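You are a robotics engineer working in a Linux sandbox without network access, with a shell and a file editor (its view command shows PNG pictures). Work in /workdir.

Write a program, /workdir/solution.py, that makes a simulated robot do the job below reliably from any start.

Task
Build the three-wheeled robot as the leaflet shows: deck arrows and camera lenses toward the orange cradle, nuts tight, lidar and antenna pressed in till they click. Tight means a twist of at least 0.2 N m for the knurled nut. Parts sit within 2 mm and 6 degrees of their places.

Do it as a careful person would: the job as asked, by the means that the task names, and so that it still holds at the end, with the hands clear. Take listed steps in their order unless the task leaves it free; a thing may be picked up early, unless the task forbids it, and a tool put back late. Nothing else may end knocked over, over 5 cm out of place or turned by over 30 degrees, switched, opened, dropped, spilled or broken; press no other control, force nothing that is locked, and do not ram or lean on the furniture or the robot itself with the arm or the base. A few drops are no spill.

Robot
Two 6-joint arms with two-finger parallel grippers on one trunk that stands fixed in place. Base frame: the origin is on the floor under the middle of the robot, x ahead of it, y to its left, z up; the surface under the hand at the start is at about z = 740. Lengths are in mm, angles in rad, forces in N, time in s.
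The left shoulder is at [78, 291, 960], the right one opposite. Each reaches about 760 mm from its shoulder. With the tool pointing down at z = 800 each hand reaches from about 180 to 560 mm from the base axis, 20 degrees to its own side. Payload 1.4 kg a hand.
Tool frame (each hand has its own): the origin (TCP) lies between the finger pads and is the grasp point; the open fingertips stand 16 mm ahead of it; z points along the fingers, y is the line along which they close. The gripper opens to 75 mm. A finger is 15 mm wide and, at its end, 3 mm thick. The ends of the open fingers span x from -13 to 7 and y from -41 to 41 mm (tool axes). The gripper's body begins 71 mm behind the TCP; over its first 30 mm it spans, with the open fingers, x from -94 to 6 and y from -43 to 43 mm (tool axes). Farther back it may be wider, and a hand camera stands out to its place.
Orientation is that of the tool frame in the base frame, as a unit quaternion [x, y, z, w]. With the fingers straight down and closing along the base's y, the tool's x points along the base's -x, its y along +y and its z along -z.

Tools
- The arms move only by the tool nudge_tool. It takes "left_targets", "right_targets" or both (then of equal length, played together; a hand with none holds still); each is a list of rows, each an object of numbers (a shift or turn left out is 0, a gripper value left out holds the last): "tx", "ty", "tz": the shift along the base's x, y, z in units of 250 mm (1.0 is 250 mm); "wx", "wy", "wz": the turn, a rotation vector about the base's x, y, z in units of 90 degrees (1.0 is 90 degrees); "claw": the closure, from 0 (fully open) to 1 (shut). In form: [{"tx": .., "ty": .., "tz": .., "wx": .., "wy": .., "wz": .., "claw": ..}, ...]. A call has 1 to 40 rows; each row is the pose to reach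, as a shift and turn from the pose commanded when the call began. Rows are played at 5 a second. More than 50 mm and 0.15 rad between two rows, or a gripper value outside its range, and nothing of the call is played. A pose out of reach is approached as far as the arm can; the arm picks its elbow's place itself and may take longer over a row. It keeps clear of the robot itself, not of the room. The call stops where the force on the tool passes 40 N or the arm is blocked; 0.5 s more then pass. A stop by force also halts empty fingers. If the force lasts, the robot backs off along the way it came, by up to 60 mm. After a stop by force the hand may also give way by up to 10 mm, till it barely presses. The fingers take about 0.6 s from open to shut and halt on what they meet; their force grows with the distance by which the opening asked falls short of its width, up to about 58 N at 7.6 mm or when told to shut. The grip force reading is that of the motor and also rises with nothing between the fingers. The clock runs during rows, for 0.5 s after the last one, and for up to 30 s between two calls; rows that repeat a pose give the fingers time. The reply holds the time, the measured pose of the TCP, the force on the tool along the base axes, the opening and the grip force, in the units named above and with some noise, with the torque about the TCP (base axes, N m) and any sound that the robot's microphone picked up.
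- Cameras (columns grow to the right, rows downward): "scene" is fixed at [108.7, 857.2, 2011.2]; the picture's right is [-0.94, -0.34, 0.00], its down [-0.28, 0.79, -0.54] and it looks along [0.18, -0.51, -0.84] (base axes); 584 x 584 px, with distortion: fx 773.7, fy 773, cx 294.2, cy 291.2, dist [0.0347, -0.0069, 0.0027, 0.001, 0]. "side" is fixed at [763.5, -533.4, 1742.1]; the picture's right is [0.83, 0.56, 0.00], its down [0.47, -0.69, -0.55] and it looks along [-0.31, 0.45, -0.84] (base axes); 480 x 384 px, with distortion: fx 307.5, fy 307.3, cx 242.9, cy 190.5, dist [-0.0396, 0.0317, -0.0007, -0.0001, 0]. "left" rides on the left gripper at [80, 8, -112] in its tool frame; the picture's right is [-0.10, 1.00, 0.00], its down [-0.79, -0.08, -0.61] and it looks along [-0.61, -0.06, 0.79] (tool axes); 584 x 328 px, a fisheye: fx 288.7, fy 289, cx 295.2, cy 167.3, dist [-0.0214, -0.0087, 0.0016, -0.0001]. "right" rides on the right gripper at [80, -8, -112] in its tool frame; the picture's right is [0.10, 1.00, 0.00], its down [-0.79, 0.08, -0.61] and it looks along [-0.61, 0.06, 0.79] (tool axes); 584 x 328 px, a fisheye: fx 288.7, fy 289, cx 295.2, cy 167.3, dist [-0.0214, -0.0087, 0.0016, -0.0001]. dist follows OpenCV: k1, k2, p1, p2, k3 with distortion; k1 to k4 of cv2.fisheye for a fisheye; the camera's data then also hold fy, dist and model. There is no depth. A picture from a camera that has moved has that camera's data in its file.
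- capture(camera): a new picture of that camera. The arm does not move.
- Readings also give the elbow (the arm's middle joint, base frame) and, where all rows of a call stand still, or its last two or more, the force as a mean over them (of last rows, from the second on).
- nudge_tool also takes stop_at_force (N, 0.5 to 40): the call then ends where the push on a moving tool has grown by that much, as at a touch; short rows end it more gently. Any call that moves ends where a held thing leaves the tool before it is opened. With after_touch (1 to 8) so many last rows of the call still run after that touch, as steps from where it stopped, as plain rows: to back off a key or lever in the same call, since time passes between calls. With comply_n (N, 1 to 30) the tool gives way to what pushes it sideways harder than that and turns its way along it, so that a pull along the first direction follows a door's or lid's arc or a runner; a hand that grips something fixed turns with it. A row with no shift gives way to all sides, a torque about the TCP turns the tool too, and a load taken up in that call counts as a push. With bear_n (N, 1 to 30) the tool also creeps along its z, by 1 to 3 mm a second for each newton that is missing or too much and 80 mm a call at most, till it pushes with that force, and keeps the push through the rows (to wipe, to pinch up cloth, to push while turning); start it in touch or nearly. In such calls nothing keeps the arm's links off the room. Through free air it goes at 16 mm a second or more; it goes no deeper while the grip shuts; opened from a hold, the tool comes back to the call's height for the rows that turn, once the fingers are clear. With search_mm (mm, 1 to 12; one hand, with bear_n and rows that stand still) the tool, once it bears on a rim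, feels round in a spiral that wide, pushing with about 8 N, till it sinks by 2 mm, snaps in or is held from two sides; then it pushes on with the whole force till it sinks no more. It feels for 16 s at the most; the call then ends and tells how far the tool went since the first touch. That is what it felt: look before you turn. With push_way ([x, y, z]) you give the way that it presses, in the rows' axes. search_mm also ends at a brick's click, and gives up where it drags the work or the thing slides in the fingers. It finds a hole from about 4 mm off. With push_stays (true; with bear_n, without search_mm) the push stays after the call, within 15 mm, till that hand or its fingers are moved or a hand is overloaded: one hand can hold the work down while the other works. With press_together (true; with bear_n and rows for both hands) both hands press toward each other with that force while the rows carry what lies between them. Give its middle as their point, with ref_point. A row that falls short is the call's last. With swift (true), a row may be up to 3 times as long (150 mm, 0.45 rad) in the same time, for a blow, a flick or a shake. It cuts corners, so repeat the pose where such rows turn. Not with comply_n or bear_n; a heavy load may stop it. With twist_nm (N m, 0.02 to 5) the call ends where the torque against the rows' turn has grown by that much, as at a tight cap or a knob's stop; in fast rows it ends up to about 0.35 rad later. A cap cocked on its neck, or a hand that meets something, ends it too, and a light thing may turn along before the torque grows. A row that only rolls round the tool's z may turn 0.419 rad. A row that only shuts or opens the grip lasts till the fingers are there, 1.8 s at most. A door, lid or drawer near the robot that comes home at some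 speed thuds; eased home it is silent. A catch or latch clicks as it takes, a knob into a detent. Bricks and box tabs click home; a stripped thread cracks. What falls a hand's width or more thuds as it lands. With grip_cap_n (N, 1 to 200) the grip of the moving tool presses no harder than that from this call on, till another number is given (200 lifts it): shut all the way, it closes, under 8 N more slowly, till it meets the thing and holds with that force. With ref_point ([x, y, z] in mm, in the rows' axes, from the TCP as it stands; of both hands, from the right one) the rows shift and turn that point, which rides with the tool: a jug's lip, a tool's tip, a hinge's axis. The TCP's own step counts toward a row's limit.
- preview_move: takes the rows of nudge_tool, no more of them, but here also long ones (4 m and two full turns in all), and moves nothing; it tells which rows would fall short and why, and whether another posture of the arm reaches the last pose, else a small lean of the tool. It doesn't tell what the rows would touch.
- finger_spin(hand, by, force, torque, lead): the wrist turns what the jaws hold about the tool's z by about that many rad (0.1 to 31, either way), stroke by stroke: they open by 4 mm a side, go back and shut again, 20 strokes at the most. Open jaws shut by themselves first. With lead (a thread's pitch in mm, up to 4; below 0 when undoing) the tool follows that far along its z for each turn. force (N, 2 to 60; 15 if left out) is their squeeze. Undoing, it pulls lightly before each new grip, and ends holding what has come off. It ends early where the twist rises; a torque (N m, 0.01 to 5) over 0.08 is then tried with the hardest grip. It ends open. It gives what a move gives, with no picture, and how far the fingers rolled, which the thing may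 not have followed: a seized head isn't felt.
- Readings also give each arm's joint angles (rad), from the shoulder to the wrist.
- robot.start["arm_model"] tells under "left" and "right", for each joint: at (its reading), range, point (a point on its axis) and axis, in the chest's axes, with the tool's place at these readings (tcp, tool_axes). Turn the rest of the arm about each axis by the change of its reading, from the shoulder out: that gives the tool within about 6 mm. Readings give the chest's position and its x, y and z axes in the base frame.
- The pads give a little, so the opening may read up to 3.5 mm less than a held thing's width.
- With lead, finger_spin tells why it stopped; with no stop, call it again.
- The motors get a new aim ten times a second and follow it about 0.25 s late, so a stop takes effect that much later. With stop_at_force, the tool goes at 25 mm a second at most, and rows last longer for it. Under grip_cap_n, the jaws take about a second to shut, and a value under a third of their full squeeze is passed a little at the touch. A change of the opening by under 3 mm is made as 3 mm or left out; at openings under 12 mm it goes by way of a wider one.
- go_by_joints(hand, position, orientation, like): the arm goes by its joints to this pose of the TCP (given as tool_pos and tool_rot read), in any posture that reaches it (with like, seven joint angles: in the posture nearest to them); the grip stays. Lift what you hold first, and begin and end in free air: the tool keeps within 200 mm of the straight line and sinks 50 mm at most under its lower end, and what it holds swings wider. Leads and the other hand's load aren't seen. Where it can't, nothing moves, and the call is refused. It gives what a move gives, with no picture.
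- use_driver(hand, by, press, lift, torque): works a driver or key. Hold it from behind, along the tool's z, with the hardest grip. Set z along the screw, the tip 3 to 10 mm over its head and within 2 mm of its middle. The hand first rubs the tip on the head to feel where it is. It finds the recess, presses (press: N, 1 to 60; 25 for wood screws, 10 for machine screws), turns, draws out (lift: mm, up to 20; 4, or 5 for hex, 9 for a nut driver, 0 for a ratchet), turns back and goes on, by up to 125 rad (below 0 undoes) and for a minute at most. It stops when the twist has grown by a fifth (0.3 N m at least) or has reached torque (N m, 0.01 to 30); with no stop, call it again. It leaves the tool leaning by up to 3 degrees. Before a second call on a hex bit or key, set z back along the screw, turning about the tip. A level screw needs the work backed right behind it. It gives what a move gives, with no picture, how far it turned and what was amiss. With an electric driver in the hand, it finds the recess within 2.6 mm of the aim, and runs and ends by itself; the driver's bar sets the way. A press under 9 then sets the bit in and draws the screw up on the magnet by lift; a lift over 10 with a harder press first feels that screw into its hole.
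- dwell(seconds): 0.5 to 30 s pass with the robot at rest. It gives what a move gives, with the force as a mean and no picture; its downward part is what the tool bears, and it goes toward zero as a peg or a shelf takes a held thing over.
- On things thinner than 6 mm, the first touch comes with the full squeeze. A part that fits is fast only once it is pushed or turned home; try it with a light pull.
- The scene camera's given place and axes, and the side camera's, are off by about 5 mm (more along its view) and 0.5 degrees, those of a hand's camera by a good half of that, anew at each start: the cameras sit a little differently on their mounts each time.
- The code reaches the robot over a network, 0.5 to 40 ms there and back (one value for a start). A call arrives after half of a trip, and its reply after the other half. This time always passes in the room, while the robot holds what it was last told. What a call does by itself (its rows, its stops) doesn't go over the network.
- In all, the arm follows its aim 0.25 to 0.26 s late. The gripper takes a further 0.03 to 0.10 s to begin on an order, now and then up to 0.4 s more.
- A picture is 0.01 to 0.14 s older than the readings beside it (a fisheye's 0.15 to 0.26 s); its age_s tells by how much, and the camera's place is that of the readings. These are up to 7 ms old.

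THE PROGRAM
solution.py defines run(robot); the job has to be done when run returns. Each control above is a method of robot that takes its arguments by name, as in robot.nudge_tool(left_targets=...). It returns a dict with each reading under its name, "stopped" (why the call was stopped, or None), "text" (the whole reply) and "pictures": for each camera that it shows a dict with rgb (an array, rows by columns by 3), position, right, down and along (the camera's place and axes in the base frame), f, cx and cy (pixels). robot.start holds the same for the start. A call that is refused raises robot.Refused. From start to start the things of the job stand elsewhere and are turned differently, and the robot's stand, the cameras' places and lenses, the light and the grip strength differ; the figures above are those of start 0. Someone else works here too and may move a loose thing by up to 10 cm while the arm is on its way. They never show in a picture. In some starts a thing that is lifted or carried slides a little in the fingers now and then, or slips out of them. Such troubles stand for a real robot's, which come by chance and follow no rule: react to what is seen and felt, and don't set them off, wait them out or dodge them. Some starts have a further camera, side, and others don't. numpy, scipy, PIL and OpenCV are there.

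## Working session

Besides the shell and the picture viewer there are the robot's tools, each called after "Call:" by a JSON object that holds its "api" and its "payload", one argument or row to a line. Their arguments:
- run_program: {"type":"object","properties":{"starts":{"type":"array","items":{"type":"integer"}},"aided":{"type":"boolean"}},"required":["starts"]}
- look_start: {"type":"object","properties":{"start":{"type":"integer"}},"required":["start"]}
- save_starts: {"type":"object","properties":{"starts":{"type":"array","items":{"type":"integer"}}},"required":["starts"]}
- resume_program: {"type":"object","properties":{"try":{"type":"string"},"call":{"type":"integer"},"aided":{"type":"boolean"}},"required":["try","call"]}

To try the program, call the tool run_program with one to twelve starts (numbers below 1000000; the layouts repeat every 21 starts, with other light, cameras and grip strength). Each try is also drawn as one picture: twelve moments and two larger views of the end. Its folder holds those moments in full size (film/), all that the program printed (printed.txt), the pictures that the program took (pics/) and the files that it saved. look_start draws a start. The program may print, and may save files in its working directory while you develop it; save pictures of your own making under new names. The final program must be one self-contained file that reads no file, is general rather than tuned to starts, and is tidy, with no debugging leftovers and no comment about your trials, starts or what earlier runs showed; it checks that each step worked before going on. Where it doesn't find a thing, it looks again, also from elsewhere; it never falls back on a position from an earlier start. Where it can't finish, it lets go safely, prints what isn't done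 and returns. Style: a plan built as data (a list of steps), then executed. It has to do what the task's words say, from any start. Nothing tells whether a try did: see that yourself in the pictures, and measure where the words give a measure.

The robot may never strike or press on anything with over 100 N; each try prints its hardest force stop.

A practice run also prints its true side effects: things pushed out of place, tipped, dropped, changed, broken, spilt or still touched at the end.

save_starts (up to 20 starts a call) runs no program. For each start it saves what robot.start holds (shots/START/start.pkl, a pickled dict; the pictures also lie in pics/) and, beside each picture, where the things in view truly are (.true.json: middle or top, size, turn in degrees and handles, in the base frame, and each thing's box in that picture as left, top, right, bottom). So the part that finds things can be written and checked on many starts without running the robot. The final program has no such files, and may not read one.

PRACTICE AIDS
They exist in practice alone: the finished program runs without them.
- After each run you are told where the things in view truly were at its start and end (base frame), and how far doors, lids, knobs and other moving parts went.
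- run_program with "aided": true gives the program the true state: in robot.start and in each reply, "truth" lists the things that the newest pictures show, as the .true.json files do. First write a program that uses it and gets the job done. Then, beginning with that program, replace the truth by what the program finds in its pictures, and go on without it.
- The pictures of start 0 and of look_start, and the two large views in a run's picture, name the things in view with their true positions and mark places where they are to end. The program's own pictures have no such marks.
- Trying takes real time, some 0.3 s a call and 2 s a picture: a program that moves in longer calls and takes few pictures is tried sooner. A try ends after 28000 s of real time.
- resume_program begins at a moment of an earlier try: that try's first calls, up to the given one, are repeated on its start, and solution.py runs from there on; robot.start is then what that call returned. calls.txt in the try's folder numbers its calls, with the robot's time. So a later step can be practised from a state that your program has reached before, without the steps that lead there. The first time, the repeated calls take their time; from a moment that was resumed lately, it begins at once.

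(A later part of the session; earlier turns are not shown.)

```bash
cd /workdir && cat src/h_eyes.py; cat dev/m_full.py; cat dev/dv.py; cat n; cat tmp/rp4.py
```

```text
# ---------------------------------------------------------------- looking

KIT = {"lower": 1, "upper": 1, "battery": 1, "computer": 1, "drive": 3, "long": 3, "nut": 3,
       "lidar": 1, "stereo": 1, "antenna": 1, "short": 3}
DECKS, SPACERS = ("lower", "upper"), ("short", "long")
SWEEP = [(-120, 170), (-130, 440), (70, 470), (230, 420), (190, 150)]


class Eyes:
    """Takes the cameras where they are needed, and keeps the list of bodies true to what they show."""

    def __init__(self, rig):
        self.rig, self.sight, self.album, self.chassis, self.faced, self.hints = rig, rig.sight, [], None, [], {}

    def parts(self, kind):
        return [body for body in self.sight.bodies if body.kind == kind]

    def missing(self):
        return [kind for kind, count in KIT.items() for _ in range(count - len(self.parts(kind)))]

    def keep(self, count):
        """Drops all but the last pictures."""
        while len(self.album) > count:
            self.sight.forget(self.album.pop(0))

    def shoot(self, camera):
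        """A new picture, by which the camera's place is corrected from what is built so far.

        If that fits badly, arm and work may stand further from their places than was thought.
        """
        sight, picture = self.sight, self.rig.capture(camera)
        self.album.append(picture)
        self.keep(30)
        built = [body for body in sight.bodies if body is self.chassis or body.seated and body.kind in DECKS]
        prior, trials, areas = sight.belief, [], np.array([sight.presence(picture, body)[1] for body in built])
        for doubt in (0, 0.3, 0.8) if camera in HANDS and areas.sum() > 2500 else (0,):
            sight.belief = prior.copy()
            if doubt:
                sight.doubt(camera, doubt ** 2)
                self.jostle(4 * doubt, 4 * doubt)
            shares = [max(sight.fit(picture, body) or 0, 0.44) for body in built]
            trials.append((shares @ areas / (areas.sum() + 1) - 0.1 * doubt ** 0.25, sight.belief))
            if doubt: note("  doubt", camera, doubt, shares, areas, [trial[0] for trial in trials])  #dbg
            if trials[-1][0] > 0.53:
                break
        sight.belief = max(trials, key=lambda trial: trial[0])[1]
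        return picture

    def jostle(self, distance, degrees):
        """Allows for what is built having shifted and turned in the jig, in which it has some play."""
        built = [self.chassis, *(body for body in self.sight.bodies if body.seated)]
        self.sight.nudge(built, np.zeros(3), spread(distance, distance, 0.02, 0.02, 0.02, degrees))

    def look(self, arm, target, near, far, slope, space=None, **wishes):
        travel(arm, (space or Space(arm)).viewpoint(np.array(target, float), near, far, slope, **wishes))
        return self.shoot(arm.hand)

    def nearest_arm(self, point):
        return min(self.rig.arms.values(), key=lambda arm: norm(arm_base(arm.hand) - point) + 1000 * bool(arm.load))

    def spot_chassis(self, pictures):
        """Takes the best of several tries at fitting the chassis to these two pictures, if it fits both."""
        sight, found, trials = self.sight, [], []
        spots = shift(*np.mgrid[250:700:10, -300:300:10].reshape(2, -1), BENCH) @ STATION
        for order in (pictures, pictures[::-1]):
            search = Search(sight, order[:1])
            likeliest = spots[np.argsort(-search.merit("station", spots, 400)[0])[:300]]
            found += [(frame, order) for frame in search.distinct("station", likeliest, 80, 1, 2)]
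        prior, chassis = sight.belief.copy(), sight.add("station", sight.station, np.eye(6))
        for frame, order in 2 * found:
            sight.belief = prior.copy()
            sight.belief.put(chassis, frame, spread(35, 35, 0.01, 0.01, 0.01, 8))
            shares = [sight.fit(picture, chassis) or 0 for picture in order]
            trials.append((sum(shares) * all(shares), sight.belief))
        share, sight.belief = max([(0, prior), *trials], key=lambda trial: trial[0])
        if share:
            self.chassis = chassis
        else:
            sight.forget(chassis)

    def calibrate(self):
        """Finds the chassis, and learns from it how the arms and cameras truly stand."""
        sight = self.sight
        for heading in (1.05, 1.25, 0.85, 1.1):
            pictures = []
            for arm in self.rig.arms.values():
                travel(arm, PARKED[arm.hand] + (SIDE[arm.hand] * heading, 0, 0, 0, 0, 0))
                pictures.append(self.shoot(arm.hand))
            for picture in pictures:
                for finger in sight.fingers[picture.camera][:2]:
                    sight.fit(picture, finger)
            self.spot_chassis(pictures)
            if self.chassis:
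                break
        else:
            raise Trouble("the chassis is not to be seen")
        sight.station = sight.where(self.chassis) @ STATION
        for arm in self.rig.arms.values():
            for roll, slope in ((-70, 60), (0, 75), (70, 45)):
                picture = self.look(arm, carry(sight.where(self.chassis), (0, 0, 40)), 270, 340, slope, roll=radians(roll))
                for finger in sight.fingers[arm.hand][:2]:
                    sight.fit(picture, finger)
        sight.station = sight.where(self.chassis) @ STATION
        self.chassis.kind, self.chassis.shape = "chassis", SHAPES["chassis"]
        for kind, frame in (("jig", sight.where(self.chassis)), ("racks", sight.station)):
            sight.tie(sight.add(kind, frame, np.eye(6)), self.chassis, frame, spread(0.3, 0.3, 0.1, 0.01, 0.01, 0.05))
        Search(sight, self.album).find("leaflet")

    def sweep(self):
        """Pictures of the whole bench."""
        for arm in self.rig.arms.values():
            for x, y in SWEEP:
                target = carry(self.sight.station, (x, -SIDE[arm.hand] * y, 0)) + self.sight.random.normal(size=3) * (20, 20, 0)
                with suppress(Trouble):
                    self.look(arm, target, 300, 460, 60)
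            travel(arm, PARKED[arm.hand])
        for camera in self.rig.fixed_cameras:
            self.shoot(camera)

    def search(self):
        """Looks in the pictures at hand for whatever is not known; tells whether all is known then."""
        search = Search(self.sight, self.album, self.hints)
        for kind in ["leaflet"] * (not self.parts("leaflet")) + self.missing():
            body = search.find(kind)
            note("found", kind, body and self.sight.where(body)[:3, 3])  #dbg
        return not self.missing()

    def survey(self):
        for _ in range(2):
            self.sweep()
            if self.search():
                break
        self.rig.floor = BENCH
        self.keep(0)

    def check(self, picture, *wanted):
        """Fits the loose parts that are near in the picture, and looks for those that are gone; tells whether none was."""
        sight, gone = self.sight, []
        for body in sorted(sight.bodies, key=lambda body: -body.shape.radius):
            if body.kind in KIT and not body.seated and not body.hand:
                gain, area = sight.presence(picture, body)
                if body in wanted or area > 300:
                    if gain < -0.8 or sight.fit(picture, body, 0.4) == 0 and (gain < 0.3 or body in wanted):
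                        gone.append(body)
            elif body in wanted:
                sight.fit(picture, body, 0.4)
        if gone:
            self.relocate(gone)
        return not gone

    def relocate(self, bodies):
        """Looks for these parts anew: first round where they were, then all over the bench."""
        places = [self.sight.where(body)[:3, 3] for body in bodies]
        note("relocate", [body.kind for body in bodies], places)  #dbg
        for body in bodies:
            self.sight.forget(body)
        self.keep(1)
        self.rig.floor = BENCH + 60
        for place in places[:3]:
            ways = []
            for slope in (70, 45):
                picture = self.look(self.nearest_arm(place), (*place[:2], BENCH + 20), 300, 420, slope, unlike=ways)
                ways.append(self.sight.where(picture)[:3, 2])
        if self.search():
            self.rig.floor = BENCH
        else:
            self.survey()

    def face(self, body):
        """Tells the stereo camera's front from its back by the lighter strip under its lenses."""
        sight, evidence, ways = self.sight, 0, []
        patches = np.array([[(11.45, y, z) for y in np.linspace(-half, half, 9) for z in heights]
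                            for half, heights in ((25, (3.5, 5.5, 7.5)), (12, (15, 18, 21)))])
        for _ in range(4):
            frame = sight.where(body)
            picture = self.look(self.nearest_arm(frame[:3, 3]), carry(frame, body.shape.middle), 200, 340, 40,
                                unlike=[frame[:3, 1]] * 3 + ways)
            if not self.check(picture, body):
                return
            camera = inverse(sight.where(body)) @ sight.where(picture)
            side = np.sign(camera[0, 3])
            points = carry(inverse(camera), patches * (side, 1, 1))
            pixels, depth = picture.pixels(points), norm(points, axis=2)
            seen = picture.shows(pixels) & (sight.cast(picture, unit(points).reshape(-1, 3))[0].reshape(depth.shape) > depth - 2)
            if seen.mean(1).min() > 0.4:
                strip, panel = (np.median(row[mask]) for row, mask in zip(sample(picture.tones, pixels)[..., 0], seen))
                evidence += side * np.clip(np.log(strip / panel) / 0.2 - 1, -1, 1) * abs(unit(camera[:3, 3])[0])
                note("face", side, np.log(strip / panel), evidence, camera[:3, 3])  #dbg
            if abs(evidence) > 0.45:
                break
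            ways = [sight.where(picture)[:3, 2]]
        if evidence < 0:
            sight.belief.values[body] = sight.belief.values[body] @ HALF_TURNS[1]
        self.faced.append(body)
def dev_main(robot): _final_run(robot)
import sys,pickle,glob,json,time,os
sys.path.insert(0,'/workdir/dev')
for f in sorted(glob.glob('/workdir/src/*.py'))+['/workdir/dev/tail.py']: exec(compile(open(f).read(),f,'exec'))
from base import runlog,pics,load,things,save
ECHO=True; SAVE=False
def rundir(run):
    a=str(run).split('_'); return glob.glob(f'/workdir/runs/{int(a[0]):03d}_'+('start'+a[1] if len(a)>1 else '*'))[0]
def tape(run):
    L=pickle.load(open(rundir(run)+'/tape.pkl','rb'))
    for e in L:
        for p in e[2].get('pictures',{}).values(): p['rgb']=cv2.imdecode(np.frombuffer(p['rgb'],np.uint8),1)
    return L
def state(run,n): return thaw(open(f'{rundir(run)}/state_{n}.bin','rb').read())
class Replay:
    """feeds the recorded replies in order, whatever is asked"""
    class Refused(Exception): pass
    class End(BaseException): pass
    def __init__(s,L,i=0,stop=None): s.L=L; s.i=i; s.start=L[i][2]; s.stop=stop or len(L)-1
    def __getattr__(s,name):
        def call(**kw):
            if s.i>=s.stop: raise Replay.End()
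            s.i+=1; e=s.L[s.i]
            assert e[0]==name and set(e[1])>={k for k in kw if 'targets' in k} and e[1].get('camera')==kw.get('camera'),(s.i,e[0],list(e[1]),name,list(kw))
            return e[2]
        return call
def rd(S,r):
    for h in HANDS:
        q=np.array(r[h+'_joint angles']); s=SIDE[h]; q=np.array([s*q[0],q[1],q[3],q[4],s*(q[5]-np.pi/2),s*q[6]])
        S.read(h,q,r[h+'_gripper_width'])
def draw(S,pic,bodies,sc=2,label=''):
    im=cv2.resize((255*(pic.rgb/255.)**.75).astype(np.uint8),None,fx=sc,fy=sc,interpolation=cv2.INTER_CUBIC)
    for b in bodies:
        e=S.edges(pic,b,1500)
        if e is None: continue
        for p,t in zip(e.pixels,e.trust):
            x,y=np.round((p+.5)*sc-.5).astype(int); im[y:y+1+(sc>2),x:x+1+(sc>2)]=(0,255,0) if t>.9 else (255,0,255)
    cv2.putText(im,str(label),(4,14),0,.5,(255,255,0),1); return im
def sheet(ims,cols,path='/workdir/tmp/a.png'):
    H=max(i.shape[0] for i in ims);W=max(i.shape[1] for i in ims); m=np.zeros(((len(ims)+cols-1)//cols*H,cols*W,3),np.uint8)
    for k,i in enumerate(ims): m[k//cols*H:k//cols*H+i.shape[0],k%cols*W:k%cols*W+i.shape[1]]=i
    save(path,m)
def truthpose(t):
    n=t['name']; c=np.array(t['centre']); Y=turn('z',radians(t['yaw'])); P=pose(at=c)@Y
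    if n=='drive unit': return 'drive',P@turn('y',-radians(min(t['tilt'],11.5)))@shift(6)
    if 'spacer' in n: return n.split()[0],P@turn('x',radians(t['tilt']))
    if 'deck' in n: return n.split()[0],P@turn('z',-np.pi/2)@shift(z=-t['size'][2]/2)
    k={'robot battery':'battery','robot computer':'computer','stereo camera':'stereo','knurled nut':'nut'}[n]
    return k,P@turn('z',-np.pi/2)@shift(z=-t['size'][2]/2)
CENTRES={0:(425,-20),4:(475,-70),6:(475,30)}
def centre(lay):
    if lay%21 in CENTRES: return CENTRES[lay%21]
    c=[t['centre'] for t in things(lay%21) if t['name']=='upper deck'][0]; return c[0]-45,c[1]+235

def views(run):
    """yields (index, camera, picture data, last readings) and every reading in between via cb"""
    L=tape(run); return L
class Feed:
    """walks a tape: readings go into the rig, pictures are returned"""
    class Refused(Exception): pass
    def __init__(s,run,rig=None,i=0):
        s.L=tape(run); s.i=i; s.start=s.L[0][2]; s.rig=rig or Rig(s); s.S=s.rig.sight
    def next(s):
        while s.i+1<len(s.L):
            s.i+=1; n,kw,r,_=s.L[s.i]
            if n=='capture': return s.S.take(kw['camera'],r['pictures'][kw['camera']])
            if 'refused' not in r: s.rig.take_in(r)
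def last_state(run):
    return state(run,max(int(f.split('_')[-1][:-4]) for f in glob.glob(rundir(run)+'/state_*.bin')))
def start_of(run): return int(rundir(run).split('start')[-1])
#!/bin/bash
# n [run] [grep -v pattern]: short notes of a run
d=$(ls -d /workdir/runs/${1:-}* | tail -1); echo $d; grep -v " fit \|candidate\|found ${2:+\\|$2}" $d/notes.txt | sed 's/  */ /g' | cut -c1-${W:-200}
"""rp4.py RUN checkpoint stop step [SRC]: replays a resumed or whole run, drawing the chassis after every shot"""
import sys,glob,re
SRC=sys.argv[5] if len(sys.argv)>5 else '/workdir/src'
exec(open('/workdir/dev/dv.py').read().replace("'/workdir/src/*.py'","SRC+'/*.py'")); ECHO=False
run,cp,stop,k=sys.argv[1],int(sys.argv[2]),int(sys.argv[3]),int(sys.argv[4])
base=int(re.match(r'\[(\d+)',open(rundir(run)+'/notes.txt').read())[1]); base=base if base>20 else 0
L=tape(run); R=Replay(L,cp-base,stop-base); eyes=state(run,cp); eyes.rig.robot=R; H=Hands(eyes); S=eyes.sight
ims=[]
orig=Eyes.shoot
def shoot(self,camera):
    p=orig(self,camera)
    ims.append(draw(S,p,[self.chassis]+[b for b in S.bodies if b.kind==PLAN[k].kind],1.7,f'{R.i+base} {camera}'))
    print(R.i+base,camera,'chassis',S.where(self.chassis)[:3,3].round(1),'zero',np.degrees(S.belief.values[camera,'zero']).round(2),'rest',np.degrees(S.belief.values[camera,'rest']).round(2),'q',np.degrees(S.postures[camera].joints).round())
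    return p
Eyes.shoot=shoot
try: H.place(PLAN[k])
except Replay.End: pass
print('\n'.join(n for n in _NOTES if 'fit' in n and 'chassis' in n)[-3500:])
sheet(ims[-int(os.environ.get('N',4)):],2)
```

```bash
cd /workdir && for s in 211 219 230; do echo "== $s"; grep -n "TROUBLE\|=== STEP 1[3-9]\|stroke" runs/041_start$s/notes.txt | sed 's/  */ /g' | cut -c1-230 | tail -22; done
```

```text
== 211
1391:[705 1560s] === STEP 13 nut
1464:[742 1631s] stroke left 75.00 lowest 2.24 lean 45.00 [ 0. -0. 8.] ((-33.00 62.00 41.00 43.00 -31.00 -38.00) (-21.00 57.00 51.00 34.00 27.00 30.00))
1572:[833 2044s] === STEP 14 nut
1646:[874 2146s] stroke left 150.00 lowest 3.50 lean 30.00 [ 2.65 -0. 9.09] ((-31.00 50.00 56.00 66.00 -29.00 -74.00) (-20.00 56.00 46.00 76.00 30.00 84.00))
1741:[944 2525s] === STEP 15 nut
1810:[987 2613s] stroke right 135.00 lowest 3.50 lean 37.50 [ 3.23 -0. 12.2 ] ((24.00 63.00 34.00 77.00 -38.00 -79.00) (39.00 52.00 55.00 58.00 34.00 64.00))
1820:[995 2621s] TROUBLE the fingers catch on something beside the nut 
1821:[998 2629s] stroke right 135.00 lowest 3.50 lean 37.50 [ 3.23 -0. 12.2 ] ((24.00 63.00 34.00 77.00 -38.00 -79.00) (39.00 52.00 55.00 58.00 34.00 64.00))
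1834:[1008 2656s] TROUBLE the fingers catch on something beside the nut 
1835:[1011 2668s] stroke right 135.00 lowest 3.50 lean 37.50 [ 3.23 -0. 12.2 ] ((24.00 63.00 34.00 77.00 -38.00 -79.00) (39.00 52.00 55.00 58.00 34.00 64.00))
1846:[1019 2677s] TROUBLE the fingers catch on something beside the nut 
1847:[1022 2681s] stroke right 135.00 lowest 3.50 lean 37.50 [ 3.23 -0. 12.2 ] ((24.00 63.00 34.00 77.00 -38.00 -79.00) (39.00 52.00 55.00 58.00 34.00 64.00))
1858:[1030 2691s] TROUBLE the fingers catch on something beside the nut 
1859:[1033 2697s] stroke right 135.00 lowest 3.50 lean 37.50 [ 3.23 -0. 12.2 ] ((24.00 63.00 34.00 77.00 -38.00 -79.00) (39.00 52.00 55.00 58.00 34.00 64.00))
1872:[1045 2724s] TROUBLE the fingers catch on something beside the nut 
1873:[1048 2734s] stroke right 135.00 lowest 3.50 lean 37.50 [ 3.23 -0. 12.2 ] ((24.00 63.00 34.00 77.00 -38.00 -79.00) (38.00 52.00 55.00 58.00 34.00 64.00))
1886:[1063 2767s] TROUBLE the fingers catch on something beside the nut 
== 219
501:[151 382s] TROUBLE the right arm was stopped: right hand out of reach, approached as far as the arm can 
1316:[663 1487s] === STEP 13 nut
1397:[704 1601s] stroke left 45.00 lowest 0.14 lean 45.00 [ 0. 0. 11.5] ((-29.00 62.00 42.00 35.00 -20.00 -22.00) (-22.00 60.00 47.00 31.00 16.00 17.00))
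1588:[863 2198s] === STEP 14 nut
1661:[903 2296s] stroke left 135.00 lowest 3.50 lean 30.00 [ 2.65 -0. 9.09] ((-29.00 61.00 37.00 74.00 -29.00 -71.00) (-19.00 59.00 40.00 71.00 28.00 69.00))
1744:[961 2626s] TROUBLE the left arm was stopped: stopped in row 4 (left hand): the held thing left the tool; the commanded pose is now the measured one 
1745:[965 2634s] stroke left 135.00 lowest 3.50 lean 37.50 [ 3.23 -0. 12.2 ] ((-31.00 56.00 47.00 67.00 -36.00 -73.00) (-16.00 54.00 51.00 63.00 36.00 70.00))
1768:[985 2665s] TROUBLE the left arm was stopped: stopped in row 1 (left hand): the held thing left the tool; the commanded pose is now the measured one 
1769:[989 2669s] stroke left 135.00 lowest 3.50 lean 30.00 [ 2.65 -0. 9.09] ((-29.00 60.00 39.00 72.00 -29.00 -71.00) (-19.00 58.00 42.00 69.00 28.00 69.00))
1798:[1010 2706s] === STEP 15 nut
1803:[1023 2716s] TROUBLE the fingers do not get down beside the nut 
1876:[1067 2819s] stroke right 120.00 lowest 3.50 lean 45.00 [ 3.75 -0. 11.75] ((20.00 63.00 38.00 62.00 -42.00 -63.00) (37.00 59.00 44.00 56.00 40.00 59.00))
1886:[1079 2831s] TROUBLE the fingers catch on something beside the nut 
1887:[1082 2841s] stroke right 120.00 lowest 3.50 lean 45.00 [ 3.75 -0. 11.75] ((20.00 63.00 38.00 62.00 -42.00 -63.00) (37.00 59.00 44.00 56.00 40.00 59.00))
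1897:[1093 2852s] TROUBLE the fingers catch on something beside the nut 
1898:[1096 2862s] stroke right 120.00 lowest 3.50 lean 45.00 [ 3.75 -0. 11.75] ((20.00 63.00 37.00 62.00 -42.00 -63.00) (37.00 59.00 44.00 56.00 40.00 59.00))
1908:[1111 2875s] TROUBLE the fingers catch on something beside the nut 
1909:[1114 2885s] stroke right 120.00 lowest 3.50 lean 45.00 [ 3.75 -0. 11.75] ((20.00 63.00 37.00 62.00 -42.00 -63.00) (37.00 59.00 44.00 56.00 40.00 59.00))
1919:[1124 2895s] TROUBLE the fingers catch on something beside the nut 
1920:[1127 2905s] stroke right 120.00 lowest 3.50 lean 45.00 [ 3.75 -0. 11.75] ((20.00 63.00 37.00 62.00 -42.00 -63.00) (37.00 59.00 44.00 56.00 40.00 59.00))
1930:[1135 2914s] TROUBLE the fingers catch on something beside the nut 
== 230
1890:[1163 2644s] stroke left 135.00 lowest 3.50 lean 30.00 [ 2.65 -0. 9.09] ((-28.00 59.00 39.00 73.00 -28.00 -71.00) (-18.00 58.00 42.00 71.00 29.00 69.00))
1970:[1221 2956s] TROUBLE the left arm was stopped: stopped in row 8 (left hand): the held thing left the tool; the commanded pose is now the measured one 
1971:[1225 2964s] stroke left 135.00 lowest 3.50 lean 30.00 [ 2.65 -0. 9.09] ((-28.00 58.00 41.00 72.00 -28.00 -71.00) (-18.00 57.00 43.00 70.00 29.00 69.00))
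1985:[1235 2977s] TROUBLE the left arm was stopped: stopped in row 6 (left hand): the held thing left the tool; the commanded pose is now the measured one 
1986:[1239 2982s] stroke left 135.00 lowest 3.50 lean 30.00 [ 2.65 -0. 9.09] ((-28.00 58.00 41.00 71.00 -28.00 -71.00) (-18.00 57.00 43.00 70.00 29.00 69.00))
2000:[1248 2997s] TROUBLE the left arm was stopped: stopped in row 6 (left hand): the held thing left the tool; the commanded pose is now the measured one 
2001:[1252 3001s] stroke left 135.00 lowest 3.50 lean 30.00 [ 2.65 -0. 9.09] ((-28.00 58.00 41.00 71.00 -28.00 -71.00) (-18.00 57.00 43.00 69.00 29.00 69.00))
2014:[1260 3010s] TROUBLE the fingers catch on something beside the nut 
2015:[1263 3015s] stroke left 135.00 lowest 3.50 lean 30.00 [ 2.65 -0. 9.09] ((-28.00 58.00 41.00 71.00 -28.00 -71.00) (-18.00 57.00 43.00 69.00 29.00 69.00))
2044:[1288 3065s] === STEP 15 nut
2108:[1322 3113s] stroke right 120.00 lowest 3.50 lean 45.00 [ 3.75 -0. 11.75] ((20.00 63.00 37.00 61.00 -42.00 -62.00) (38.00 61.00 41.00 58.00 40.00 60.00))
2117:[1336 3125s] TROUBLE the fingers catch on something beside the nut 
2118:[1339 3133s] stroke right 120.00 lowest 3.50 lean 45.00 [ 3.75 -0. 11.75] ((20.00 63.00 38.00 61.00 -42.00 -62.00) (38.00 61.00 42.00 58.00 40.00 60.00))
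2128:[1349 3144s] TROUBLE the fingers catch on something beside the nut 
2130:[1352 3152s] stroke right 120.00 lowest 3.50 lean 45.00 [ 3.75 -0. 11.75] ((20.00 63.00 38.00 61.00 -42.00 -62.00) (38.00 61.00 42.00 58.00 40.00 60.00))
2140:[1361 3161s] TROUBLE the fingers catch on something beside the nut 
2141:[1364 3166s] stroke right 120.00 lowest 3.50 lean 45.00 [ 3.75 -0. 11.75] ((20.00 63.00 38.00 61.00 -42.00 -62.00) (38.00 61.00 42.00 58.00 40.00 60.00))
2151:[1373 3175s] TROUBLE the fingers catch on something beside the nut 
2152:[1376 3181s] stroke right 120.00 lowest 3.50 lean 45.00 [ 3.75 -0. 11.75] ((20.00 63.00 38.00 61.00 -42.00 -62.00) (38.00 61.00 42.00 58.00 40.00 60.00))
2162:[1385 3190s] TROUBLE the fingers catch on something beside the nut 
2163:[1388 3195s] stroke right 120.00 lowest 3.50 lean 45.00 [ 3.75 -0. 11.75] ((20.00 63.00 38.00 61.00 -42.00 -62.00) (38.00 61.00 42.00 58.00 40.00 60.00))
2175:[1398 3219s] TROUBLE the fingers catch on something beside the nut 
```

```bash
cd /workdir && for s in 214 227 229; do echo "== $s"; grep -n "TROUBLE\|=== STEP 1[3-9]\|stroke\|\] *move\|plan " runs/041_start$s/notes.txt | sed 's/  */ /g' | cut -c1-230 | tail -20; done
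```

```text
== 214
1139:[585 1320s] plan nut direct 6.27 best 6.27 pick 5.68 seat 1.67
1140:[585 1320s] move right 26.20 True [540.94 -74.33 864.54] [-8.41 82.08 37.43 8.22 -7.5 -7.13] [ 19.42 31.69 101.54 -2.02 -19.7 -16.03]
1185:[623 1397s] stroke right 135.00 lowest 0.57 lean 37.50 [3.23 0. 8.7 ] ((18.00 59.00 42.00 67.00 -35.00 -68.00) (32.00 64.00 33.00 74.00 36.00 74.00))
1220:[651 1560s] TROUBLE the fingers catch on something beside the nut 
1221:[654 1565s] stroke right 135.00 lowest 0.58 lean 37.50 [3.23 0. 8.7 ] ((18.00 60.00 42.00 66.00 -35.00 -68.00) (32.00 64.00 33.00 74.00 36.00 73.00))
1283:[707 1843s] === STEP 14 nut
1284:[707 1843s] plan nut direct 2.43 best 2.43 pick 1.95 seat 1.61
1285:[707 1843s] move right 26.20 True [443.35 -16.24 864.46] [-28.66 30.54 122.11 29.19 -27.94 -93.24] [ 33.28 33.72 85.97 33.79 -12.72 -22.81]
1345:[742 1913s] stroke right 210.00 lowest 3.50 lean 7.50 [0.69 0. 9.75] ((38.00 53.00 49.00 79.00 -8.00 -97.00) (33.00 53.00 51.00 80.00 7.00 108.00))
1346:[742 1913s] TROUBLE the right arm does not reach that far 
1347:[743 1916s] stroke right 210.00 lowest 3.50 lean 7.50 [0.69 0. 9.75] ((38.00 53.00 49.00 79.00 -8.00 -97.00) (33.00 53.00 51.00 80.00 7.00 108.00))
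1348:[743 1916s] TROUBLE the right arm does not reach that far 
1349:[743 1916s] stroke right 210.00 lowest 3.50 lean 7.50 [0.69 0. 9.75] ((38.00 53.00 49.00 79.00 -8.00 -97.00) (33.00 53.00 51.00 80.00 7.00 108.00))
1350:[743 1916s] TROUBLE the right arm does not reach that far 
1351:[743 1916s] stroke right 210.00 lowest 3.50 lean 7.50 [0.69 0. 9.75] ((38.00 53.00 49.00 79.00 -8.00 -97.00) (33.00 53.00 51.00 80.00 7.00 108.00))
1352:[743 1916s] TROUBLE the right arm does not reach that far 
1353:[743 1917s] stroke right 210.00 lowest 3.50 lean 7.50 [0.69 0. 9.75] ((38.00 53.00 49.00 79.00 -8.00 -97.00) (33.00 53.00 51.00 80.00 7.00 108.00))
1354:[743 1917s] TROUBLE the right arm does not reach that far 
1355:[743 1917s] stroke right 210.00 lowest 3.50 lean 7.50 [0.69 0. 9.75] ((38.00 53.00 49.00 79.00 -8.00 -97.00) (33.00 53.00 51.00 80.00 7.00 108.00))
1356:[743 1917s] TROUBLE the right arm does not reach that far 
== 227
1300:[670 1521s] stroke left 150.00 lowest -0.04 lean 30.00 [ 2.65 -0. 9.09] ((-32.00 50.00 56.00 67.00 -29.00 -76.00) (-22.00 53.00 50.00 73.00 30.00 82.00))
1386:[742 1886s] === STEP 14 nut
1387:[742 1887s] plan nut direct 2.68 best 2.68 pick 1.93 seat 1.50
1388:[742 1887s] move right 26.20 True [393.97 135.25 864.6 ] [ 4.35 8.23 159.87 -7.45 23.52 48.01] [52.72 45.48 65.94 39.49 -4.48 -6.24]
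1452:[781 1986s] stroke left 210.00 lowest 3.50 lean 0.00 [ 0. -0. 9.8] ((-20.00 26.00 95.00 59.00 0.00 -95.00) (-33.00 25.00 97.00 59.00 1.00 102.00))
1525:[845 2299s] === STEP 15 nut
1526:[845 2300s] plan nut direct 2.36 best 2.36 pick 2.00 seat 1.54
1527:[845 2300s] move right 26.20 True [391.29 22.17 864.57] [ -6.66 55.32 80.64 40.97 15.67 -102.21] [ 34.18 39.94 77.24 62.06 -15.36 96.19]
1591:[882 2395s] stroke right 210.00 lowest 3.50 lean 0.00 [0. 0. 9.8] ((51.00 42.00 70.00 69.00 -1.00 -99.00) (40.00 42.00 70.00 69.00 -1.00 100.00))
1592:[882 2395s] TROUBLE the right arm does not reach that far 
1593:[883 2397s] stroke right 210.00 lowest 3.50 lean 0.00 [0. 0. 9.8] ((51.00 42.00 70.00 69.00 -1.00 -99.00) (40.00 42.00 70.00 69.00 -1.00 100.00))
1594:[883 2397s] TROUBLE the right arm does not reach that far 
1595:[883 2398s] stroke right 210.00 lowest 3.50 lean 0.00 [0. 0. 9.8] ((51.00 42.00 70.00 69.00 -1.00 -99.00) (40.00 42.00 70.00 69.00 -1.00 100.00))
1596:[883 2398s] TROUBLE the right arm does not reach that far 
1597:[883 2398s] stroke right 210.00 lowest 3.50 lean 0.00 [0. 0. 9.8] ((51.00 42.00 70.00 69.00 -1.00 -99.00) (40.00 42.00 70.00 69.00 -1.00 100.00))
1598:[883 2398s] TROUBLE the right arm does not reach that far 
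1599:[883 2399s] stroke right 210.00 lowest 3.50 lean 0.00 [0. 0. 9.8] ((51.00 42.00 70.00 69.00 -1.00 -99.00) (40.00 42.00 70.00 69.00 -1.00 100.00))
1600:[883 2399s] TROUBLE the right arm does not reach that far 
1601:[883 2399s] stroke right 210.00 lowest 3.50 lean 0.00 [0. 0. 9.8] ((51.00 42.00 70.00 69.00 -1.00 -99.00) (40.00 42.00 70.00 69.00 -1.00 100.00))
1602:[883 2399s] TROUBLE the right arm does not reach that far 
== 229
1444:[700 1367s] move left 14 True [385.1 130.79 828.79] [-54.17 59.1 66.71 53.95 8.53 -95. ] [-19.15 34.89 95.63 53.71 7.33 -64.35]
1505:[737 1454s] plan long direct 0.39 best 0.39 pick 0.32 seat 0.33
1506:[737 1454s] move right 14 True [386.19 16.17 828.8 ] [ 21.01 22.82 130.22 29.11 -22.17 -94.27] [ 44.44 36.21 91.59 30.98 -6.2 -14.89]
1561:[781 1562s] plan upper direct 1.76 best 1.76 pick 1.56 seat 1.56
1562:[781 1562s] move right 37.00 True [418.69 73.91 853.81] [ 17.31 34.12 113.63 5.71 -13.29 -24.43] [47.38 40.71 76.25 33.53 0.77 1.65]
1611:[818 1646s] === STEP 13 nut
1612:[818 1646s] plan nut direct 2.42 best 2.42 pick 1.93 seat 1.59
1613:[818 1646s] move left 26.20 True [484.54 74.16 864.57] [-57.78 30.92 124.05 -3.23 -8.99 -17.9 ] [-25.61 34.07 84.95 36.24 16.79 29.85]
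1678:[856 1733s] stroke left 210.00 lowest -0.02 lean 7.50 [ 0.69 -0. 9.75] ((-26.00 52.00 51.00 79.00 -7.00 -101.00) (-31.00 52.00 51.00 79.00 8.00 104.00))
1679:[856 1733s] TROUBLE the left arm does not reach that far 
1680:[857 1735s] stroke left 210.00 lowest -0.02 lean 7.50 [ 0.69 -0. 9.75] ((-26.00 52.00 51.00 79.00 -7.00 -101.00) (-31.00 52.00 51.00 79.00 8.00 104.00))
1681:[857 1735s] TROUBLE the left arm does not reach that far 
1682:[857 1735s] stroke left 210.00 lowest -0.02 lean 7.50 [ 0.69 -0. 9.75] ((-26.00 52.00 51.00 79.00 -7.00 -101.00) (-31.00 52.00 51.00 79.00 8.00 104.00))
1683:[857 1735s] TROUBLE the left arm does not reach that far 
1684:[857 1735s] stroke left 210.00 lowest -0.02 lean 7.50 [ 0.69 -0. 9.75] ((-26.00 52.00 51.00 79.00 -7.00 -101.00) (-31.00 52.00 51.00 79.00 8.00 104.00))
1685:[857 1735s] TROUBLE the left arm does not reach that far 
1686:[857 1736s] stroke left 210.00 lowest -0.02 lean 7.50 [ 0.69 -0. 9.75] ((-26.00 52.00 51.00 79.00 -7.00 -101.00) (-31.00 52.00 51.00 79.00 8.00 104.00))
1687:[857 1736s] TROUBLE the left arm does not reach that far 
1688:[857 1736s] stroke left 210.00 lowest -0.02 lean 7.50 [ 0.69 -0. 9.75] ((-26.00 52.00 51.00 79.00 -7.00 -101.00) (-31.00 52.00 51.00 79.00 8.00 104.00))
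1689:[857 1736s] TROUBLE the left arm does not reach that far 
```

```bash
cd /workdir && sed -n 1808,1847p runs/041_start211/notes.txt | grep -v " fit " | sed 's/  */ /g' | cut -c1-260; echo; sed -n 1876,1898p runs/041_start219/notes.txt | grep -v " fit " | sed 's/  */ /g' | cut -c1-260; echo;  sed -n 2108,2129p runs/041_start230/notes.txt | grep -v " fit " | sed 's/  */ /g' | cut -c1-260
```

```text
[986 2610s] verify 0.73 [-0.54 0.31 0.68 0.33 0.45 0. ] 0.73 [-0.63 0.36 0.71 0.55 0.66 0. ]
[987 2613s] stroke right 135.00 lowest 3.50 lean 37.50 [ 3.23 -0. 12.2 ] ((24.00 63.00 34.00 77.00 -38.00 -79.00) (39.00 52.00 55.00 58.00 34.00 64.00))
[994 2618s] pick miss [ 1.21 -0.03 0.77 -0.11 0.24 0.1 ] above 15.94 opening 40.20
[995 2621s] swing 0.00 h 6.04 M (0.04 0.01 -0.09) 37.10 0.00 lag [-1.07 1.71 -0.76 2.07 1.8 -2.39] off [15.71 -1.7 6.63]
[995 2621s] TROUBLE the fingers catch on something beside the nut 
[998 2629s] stroke right 135.00 lowest 3.50 lean 37.50 [ 3.23 -0. 12.2 ] ((24.00 63.00 34.00 77.00 -38.00 -79.00) (39.00 52.00 55.00 58.00 34.00 64.00))
[1005 2635s] pick miss [1.46 0.1 1.01 0.09 0.26 0.18] above 15.91 opening 40.20
[1006 2639s] swing 0.00 h 6.06 M (0.02 -0.05 -0.06) 37.10 0.00 lag [-0.72 2.14 -1.92 1.74 1.02 -2.63] off [9.38 1.56 3.93]
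[1007 2648s] swing 135.00 h 6.06 M (-0.11 0.16 0.11) 25.80 20.90 lag [ 0.6 1.7 -2.45 3.34 1.37 2.8 ] off [ 3.87 2.24 -2.46]
[1008 2656s] swing 0.00 h 5.72 M (-0.04 -0.01 -0.08) 37.70 0.10 lag [-1.07 1.56 -0.18 2.33 1.58 -2.39] off [15.85 -4.51 8.62]
[1008 2656s] TROUBLE the fingers catch on something beside the nut 
[1011 2668s] stroke right 135.00 lowest 3.50 lean 37.50 [ 3.23 -0. 12.2 ] ((24.00 63.00 34.00 77.00 -38.00 -79.00) (39.00 52.00 55.00 58.00 34.00 64.00))
[1018 2674s] pick miss [ 0.81 1.21 -0.11 -0.15 0.06 -0.16] above 15.92 opening 40.20
[1019 2677s] swing 0.00 h 5.81 M (-0.01 -0.01 -0.05) 37.70 0.10 lag [-0.96 1.65 -0.78 1.22 0.91 -2.72] off [11.23 1.09 4.5 ]
[1019 2677s] TROUBLE the fingers catch on something beside the nut 
[1022 2681s] stroke right 135.00 lowest 3.50 lean 37.50 [ 3.23 -0. 12.2 ] ((24.00 63.00 34.00 77.00 -38.00 -79.00) (39.00 52.00 55.00 58.00 34.00 64.00))

[1067 2819s] stroke right 120.00 lowest 3.50 lean 45.00 [ 3.75 -0. 11.75] ((20.00 63.00 38.00 62.00 -42.00 -63.00) (37.00 59.00 44.00 56.00 40.00 59.00))
[1077 2827s] pick miss [ 1.97 -0.21 -1.69 0.38 0.51 0.52] above 16.06 opening 40.20
[1079 2831s] swing 0.00 h 6.19 M (-0.02 -0.07 -0.16) 36.40 0.10 lag [ 0.03 -0.2 3.15 4.21 -0.29 0.28] off [ 8.9 -23.69 11.61]
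[1079 2831s] TROUBLE the fingers catch on something beside the nut 
[1082 2841s] stroke right 120.00 lowest 3.50 lean 45.00 [ 3.75 -0. 11.75] ((20.00 63.00 38.00 62.00 -42.00 -63.00) (37.00 59.00 44.00 56.00 40.00 59.00))
[1092 2848s] pick miss [ 2.01 0.19 -1.17 0.43 0.39 0.37] above 16.05 opening 40.20
[1093 2852s] swing 0.00 h 6.24 M (0.00 -0.08 -0.12) 37.20 0.10 lag [-0.02 -0.25 3.14 4.53 -0.5 -0.16] off [ 7.28 -25.19 11.2 ]
[1093 2852s] TROUBLE the fingers catch on something beside the nut 
[1096 2862s] stroke right 120.00 lowest 3.50 lean 45.00 [ 3.75 -0. 11.75] ((20.00 63.00 37.00 62.00 -42.00 -63.00) (37.00 59.00 44.00 56.00 40.00 59.00))

[1322 3113s] stroke right 120.00 lowest 3.50 lean 45.00 [ 3.75 -0. 11.75] ((20.00 63.00 37.00 61.00 -42.00 -62.00) (38.00 61.00 41.00 58.00 40.00 60.00))
[1333 3121s] pick miss [ 3.39 -0.94 -0.61 0.54 0.32 0.3 ] above 16.04 opening 41.20
[1336 3125s] swing 0.00 h 6.67 M (-0.04 0.05 -0.08) 37.80 0.10 lag [ 0.23 -1.5 6.63 0.89 0.3 0. ] off [ 7.2 -20.37 15.9 ]
[1336 3125s] TROUBLE the fingers catch on something beside the nut 
[1339 3133s] stroke right 120.00 lowest 3.50 lean 45.00 [ 3.75 -0. 11.75] ((20.00 63.00 38.00 61.00 -42.00 -62.00) (38.00 61.00 42.00 58.00 40.00 60.00))
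[1348 3141s] pick miss [ 1.33 -1.32 -0.52 0.65 0.36 0.33] above 16.01 opening 41.20
[1349 3144s] swing 0.00 h 6.69 M (-0.03 -0.02 -0.05) 37.60 0.00 lag [ 0.21 -1.75 7.38 -1.32 0.45 -0.22] off [ 4.43 -14.78 15.33]
[1349 3144s] TROUBLE the fingers catch on something beside the nut 
[1352 3152s] TEXT (right hand out of reach, approached as far as the arm can: row 1 (row 1: the arm can't take that pose from this posture; short by 10.0 mm and 0.017 rad))
```

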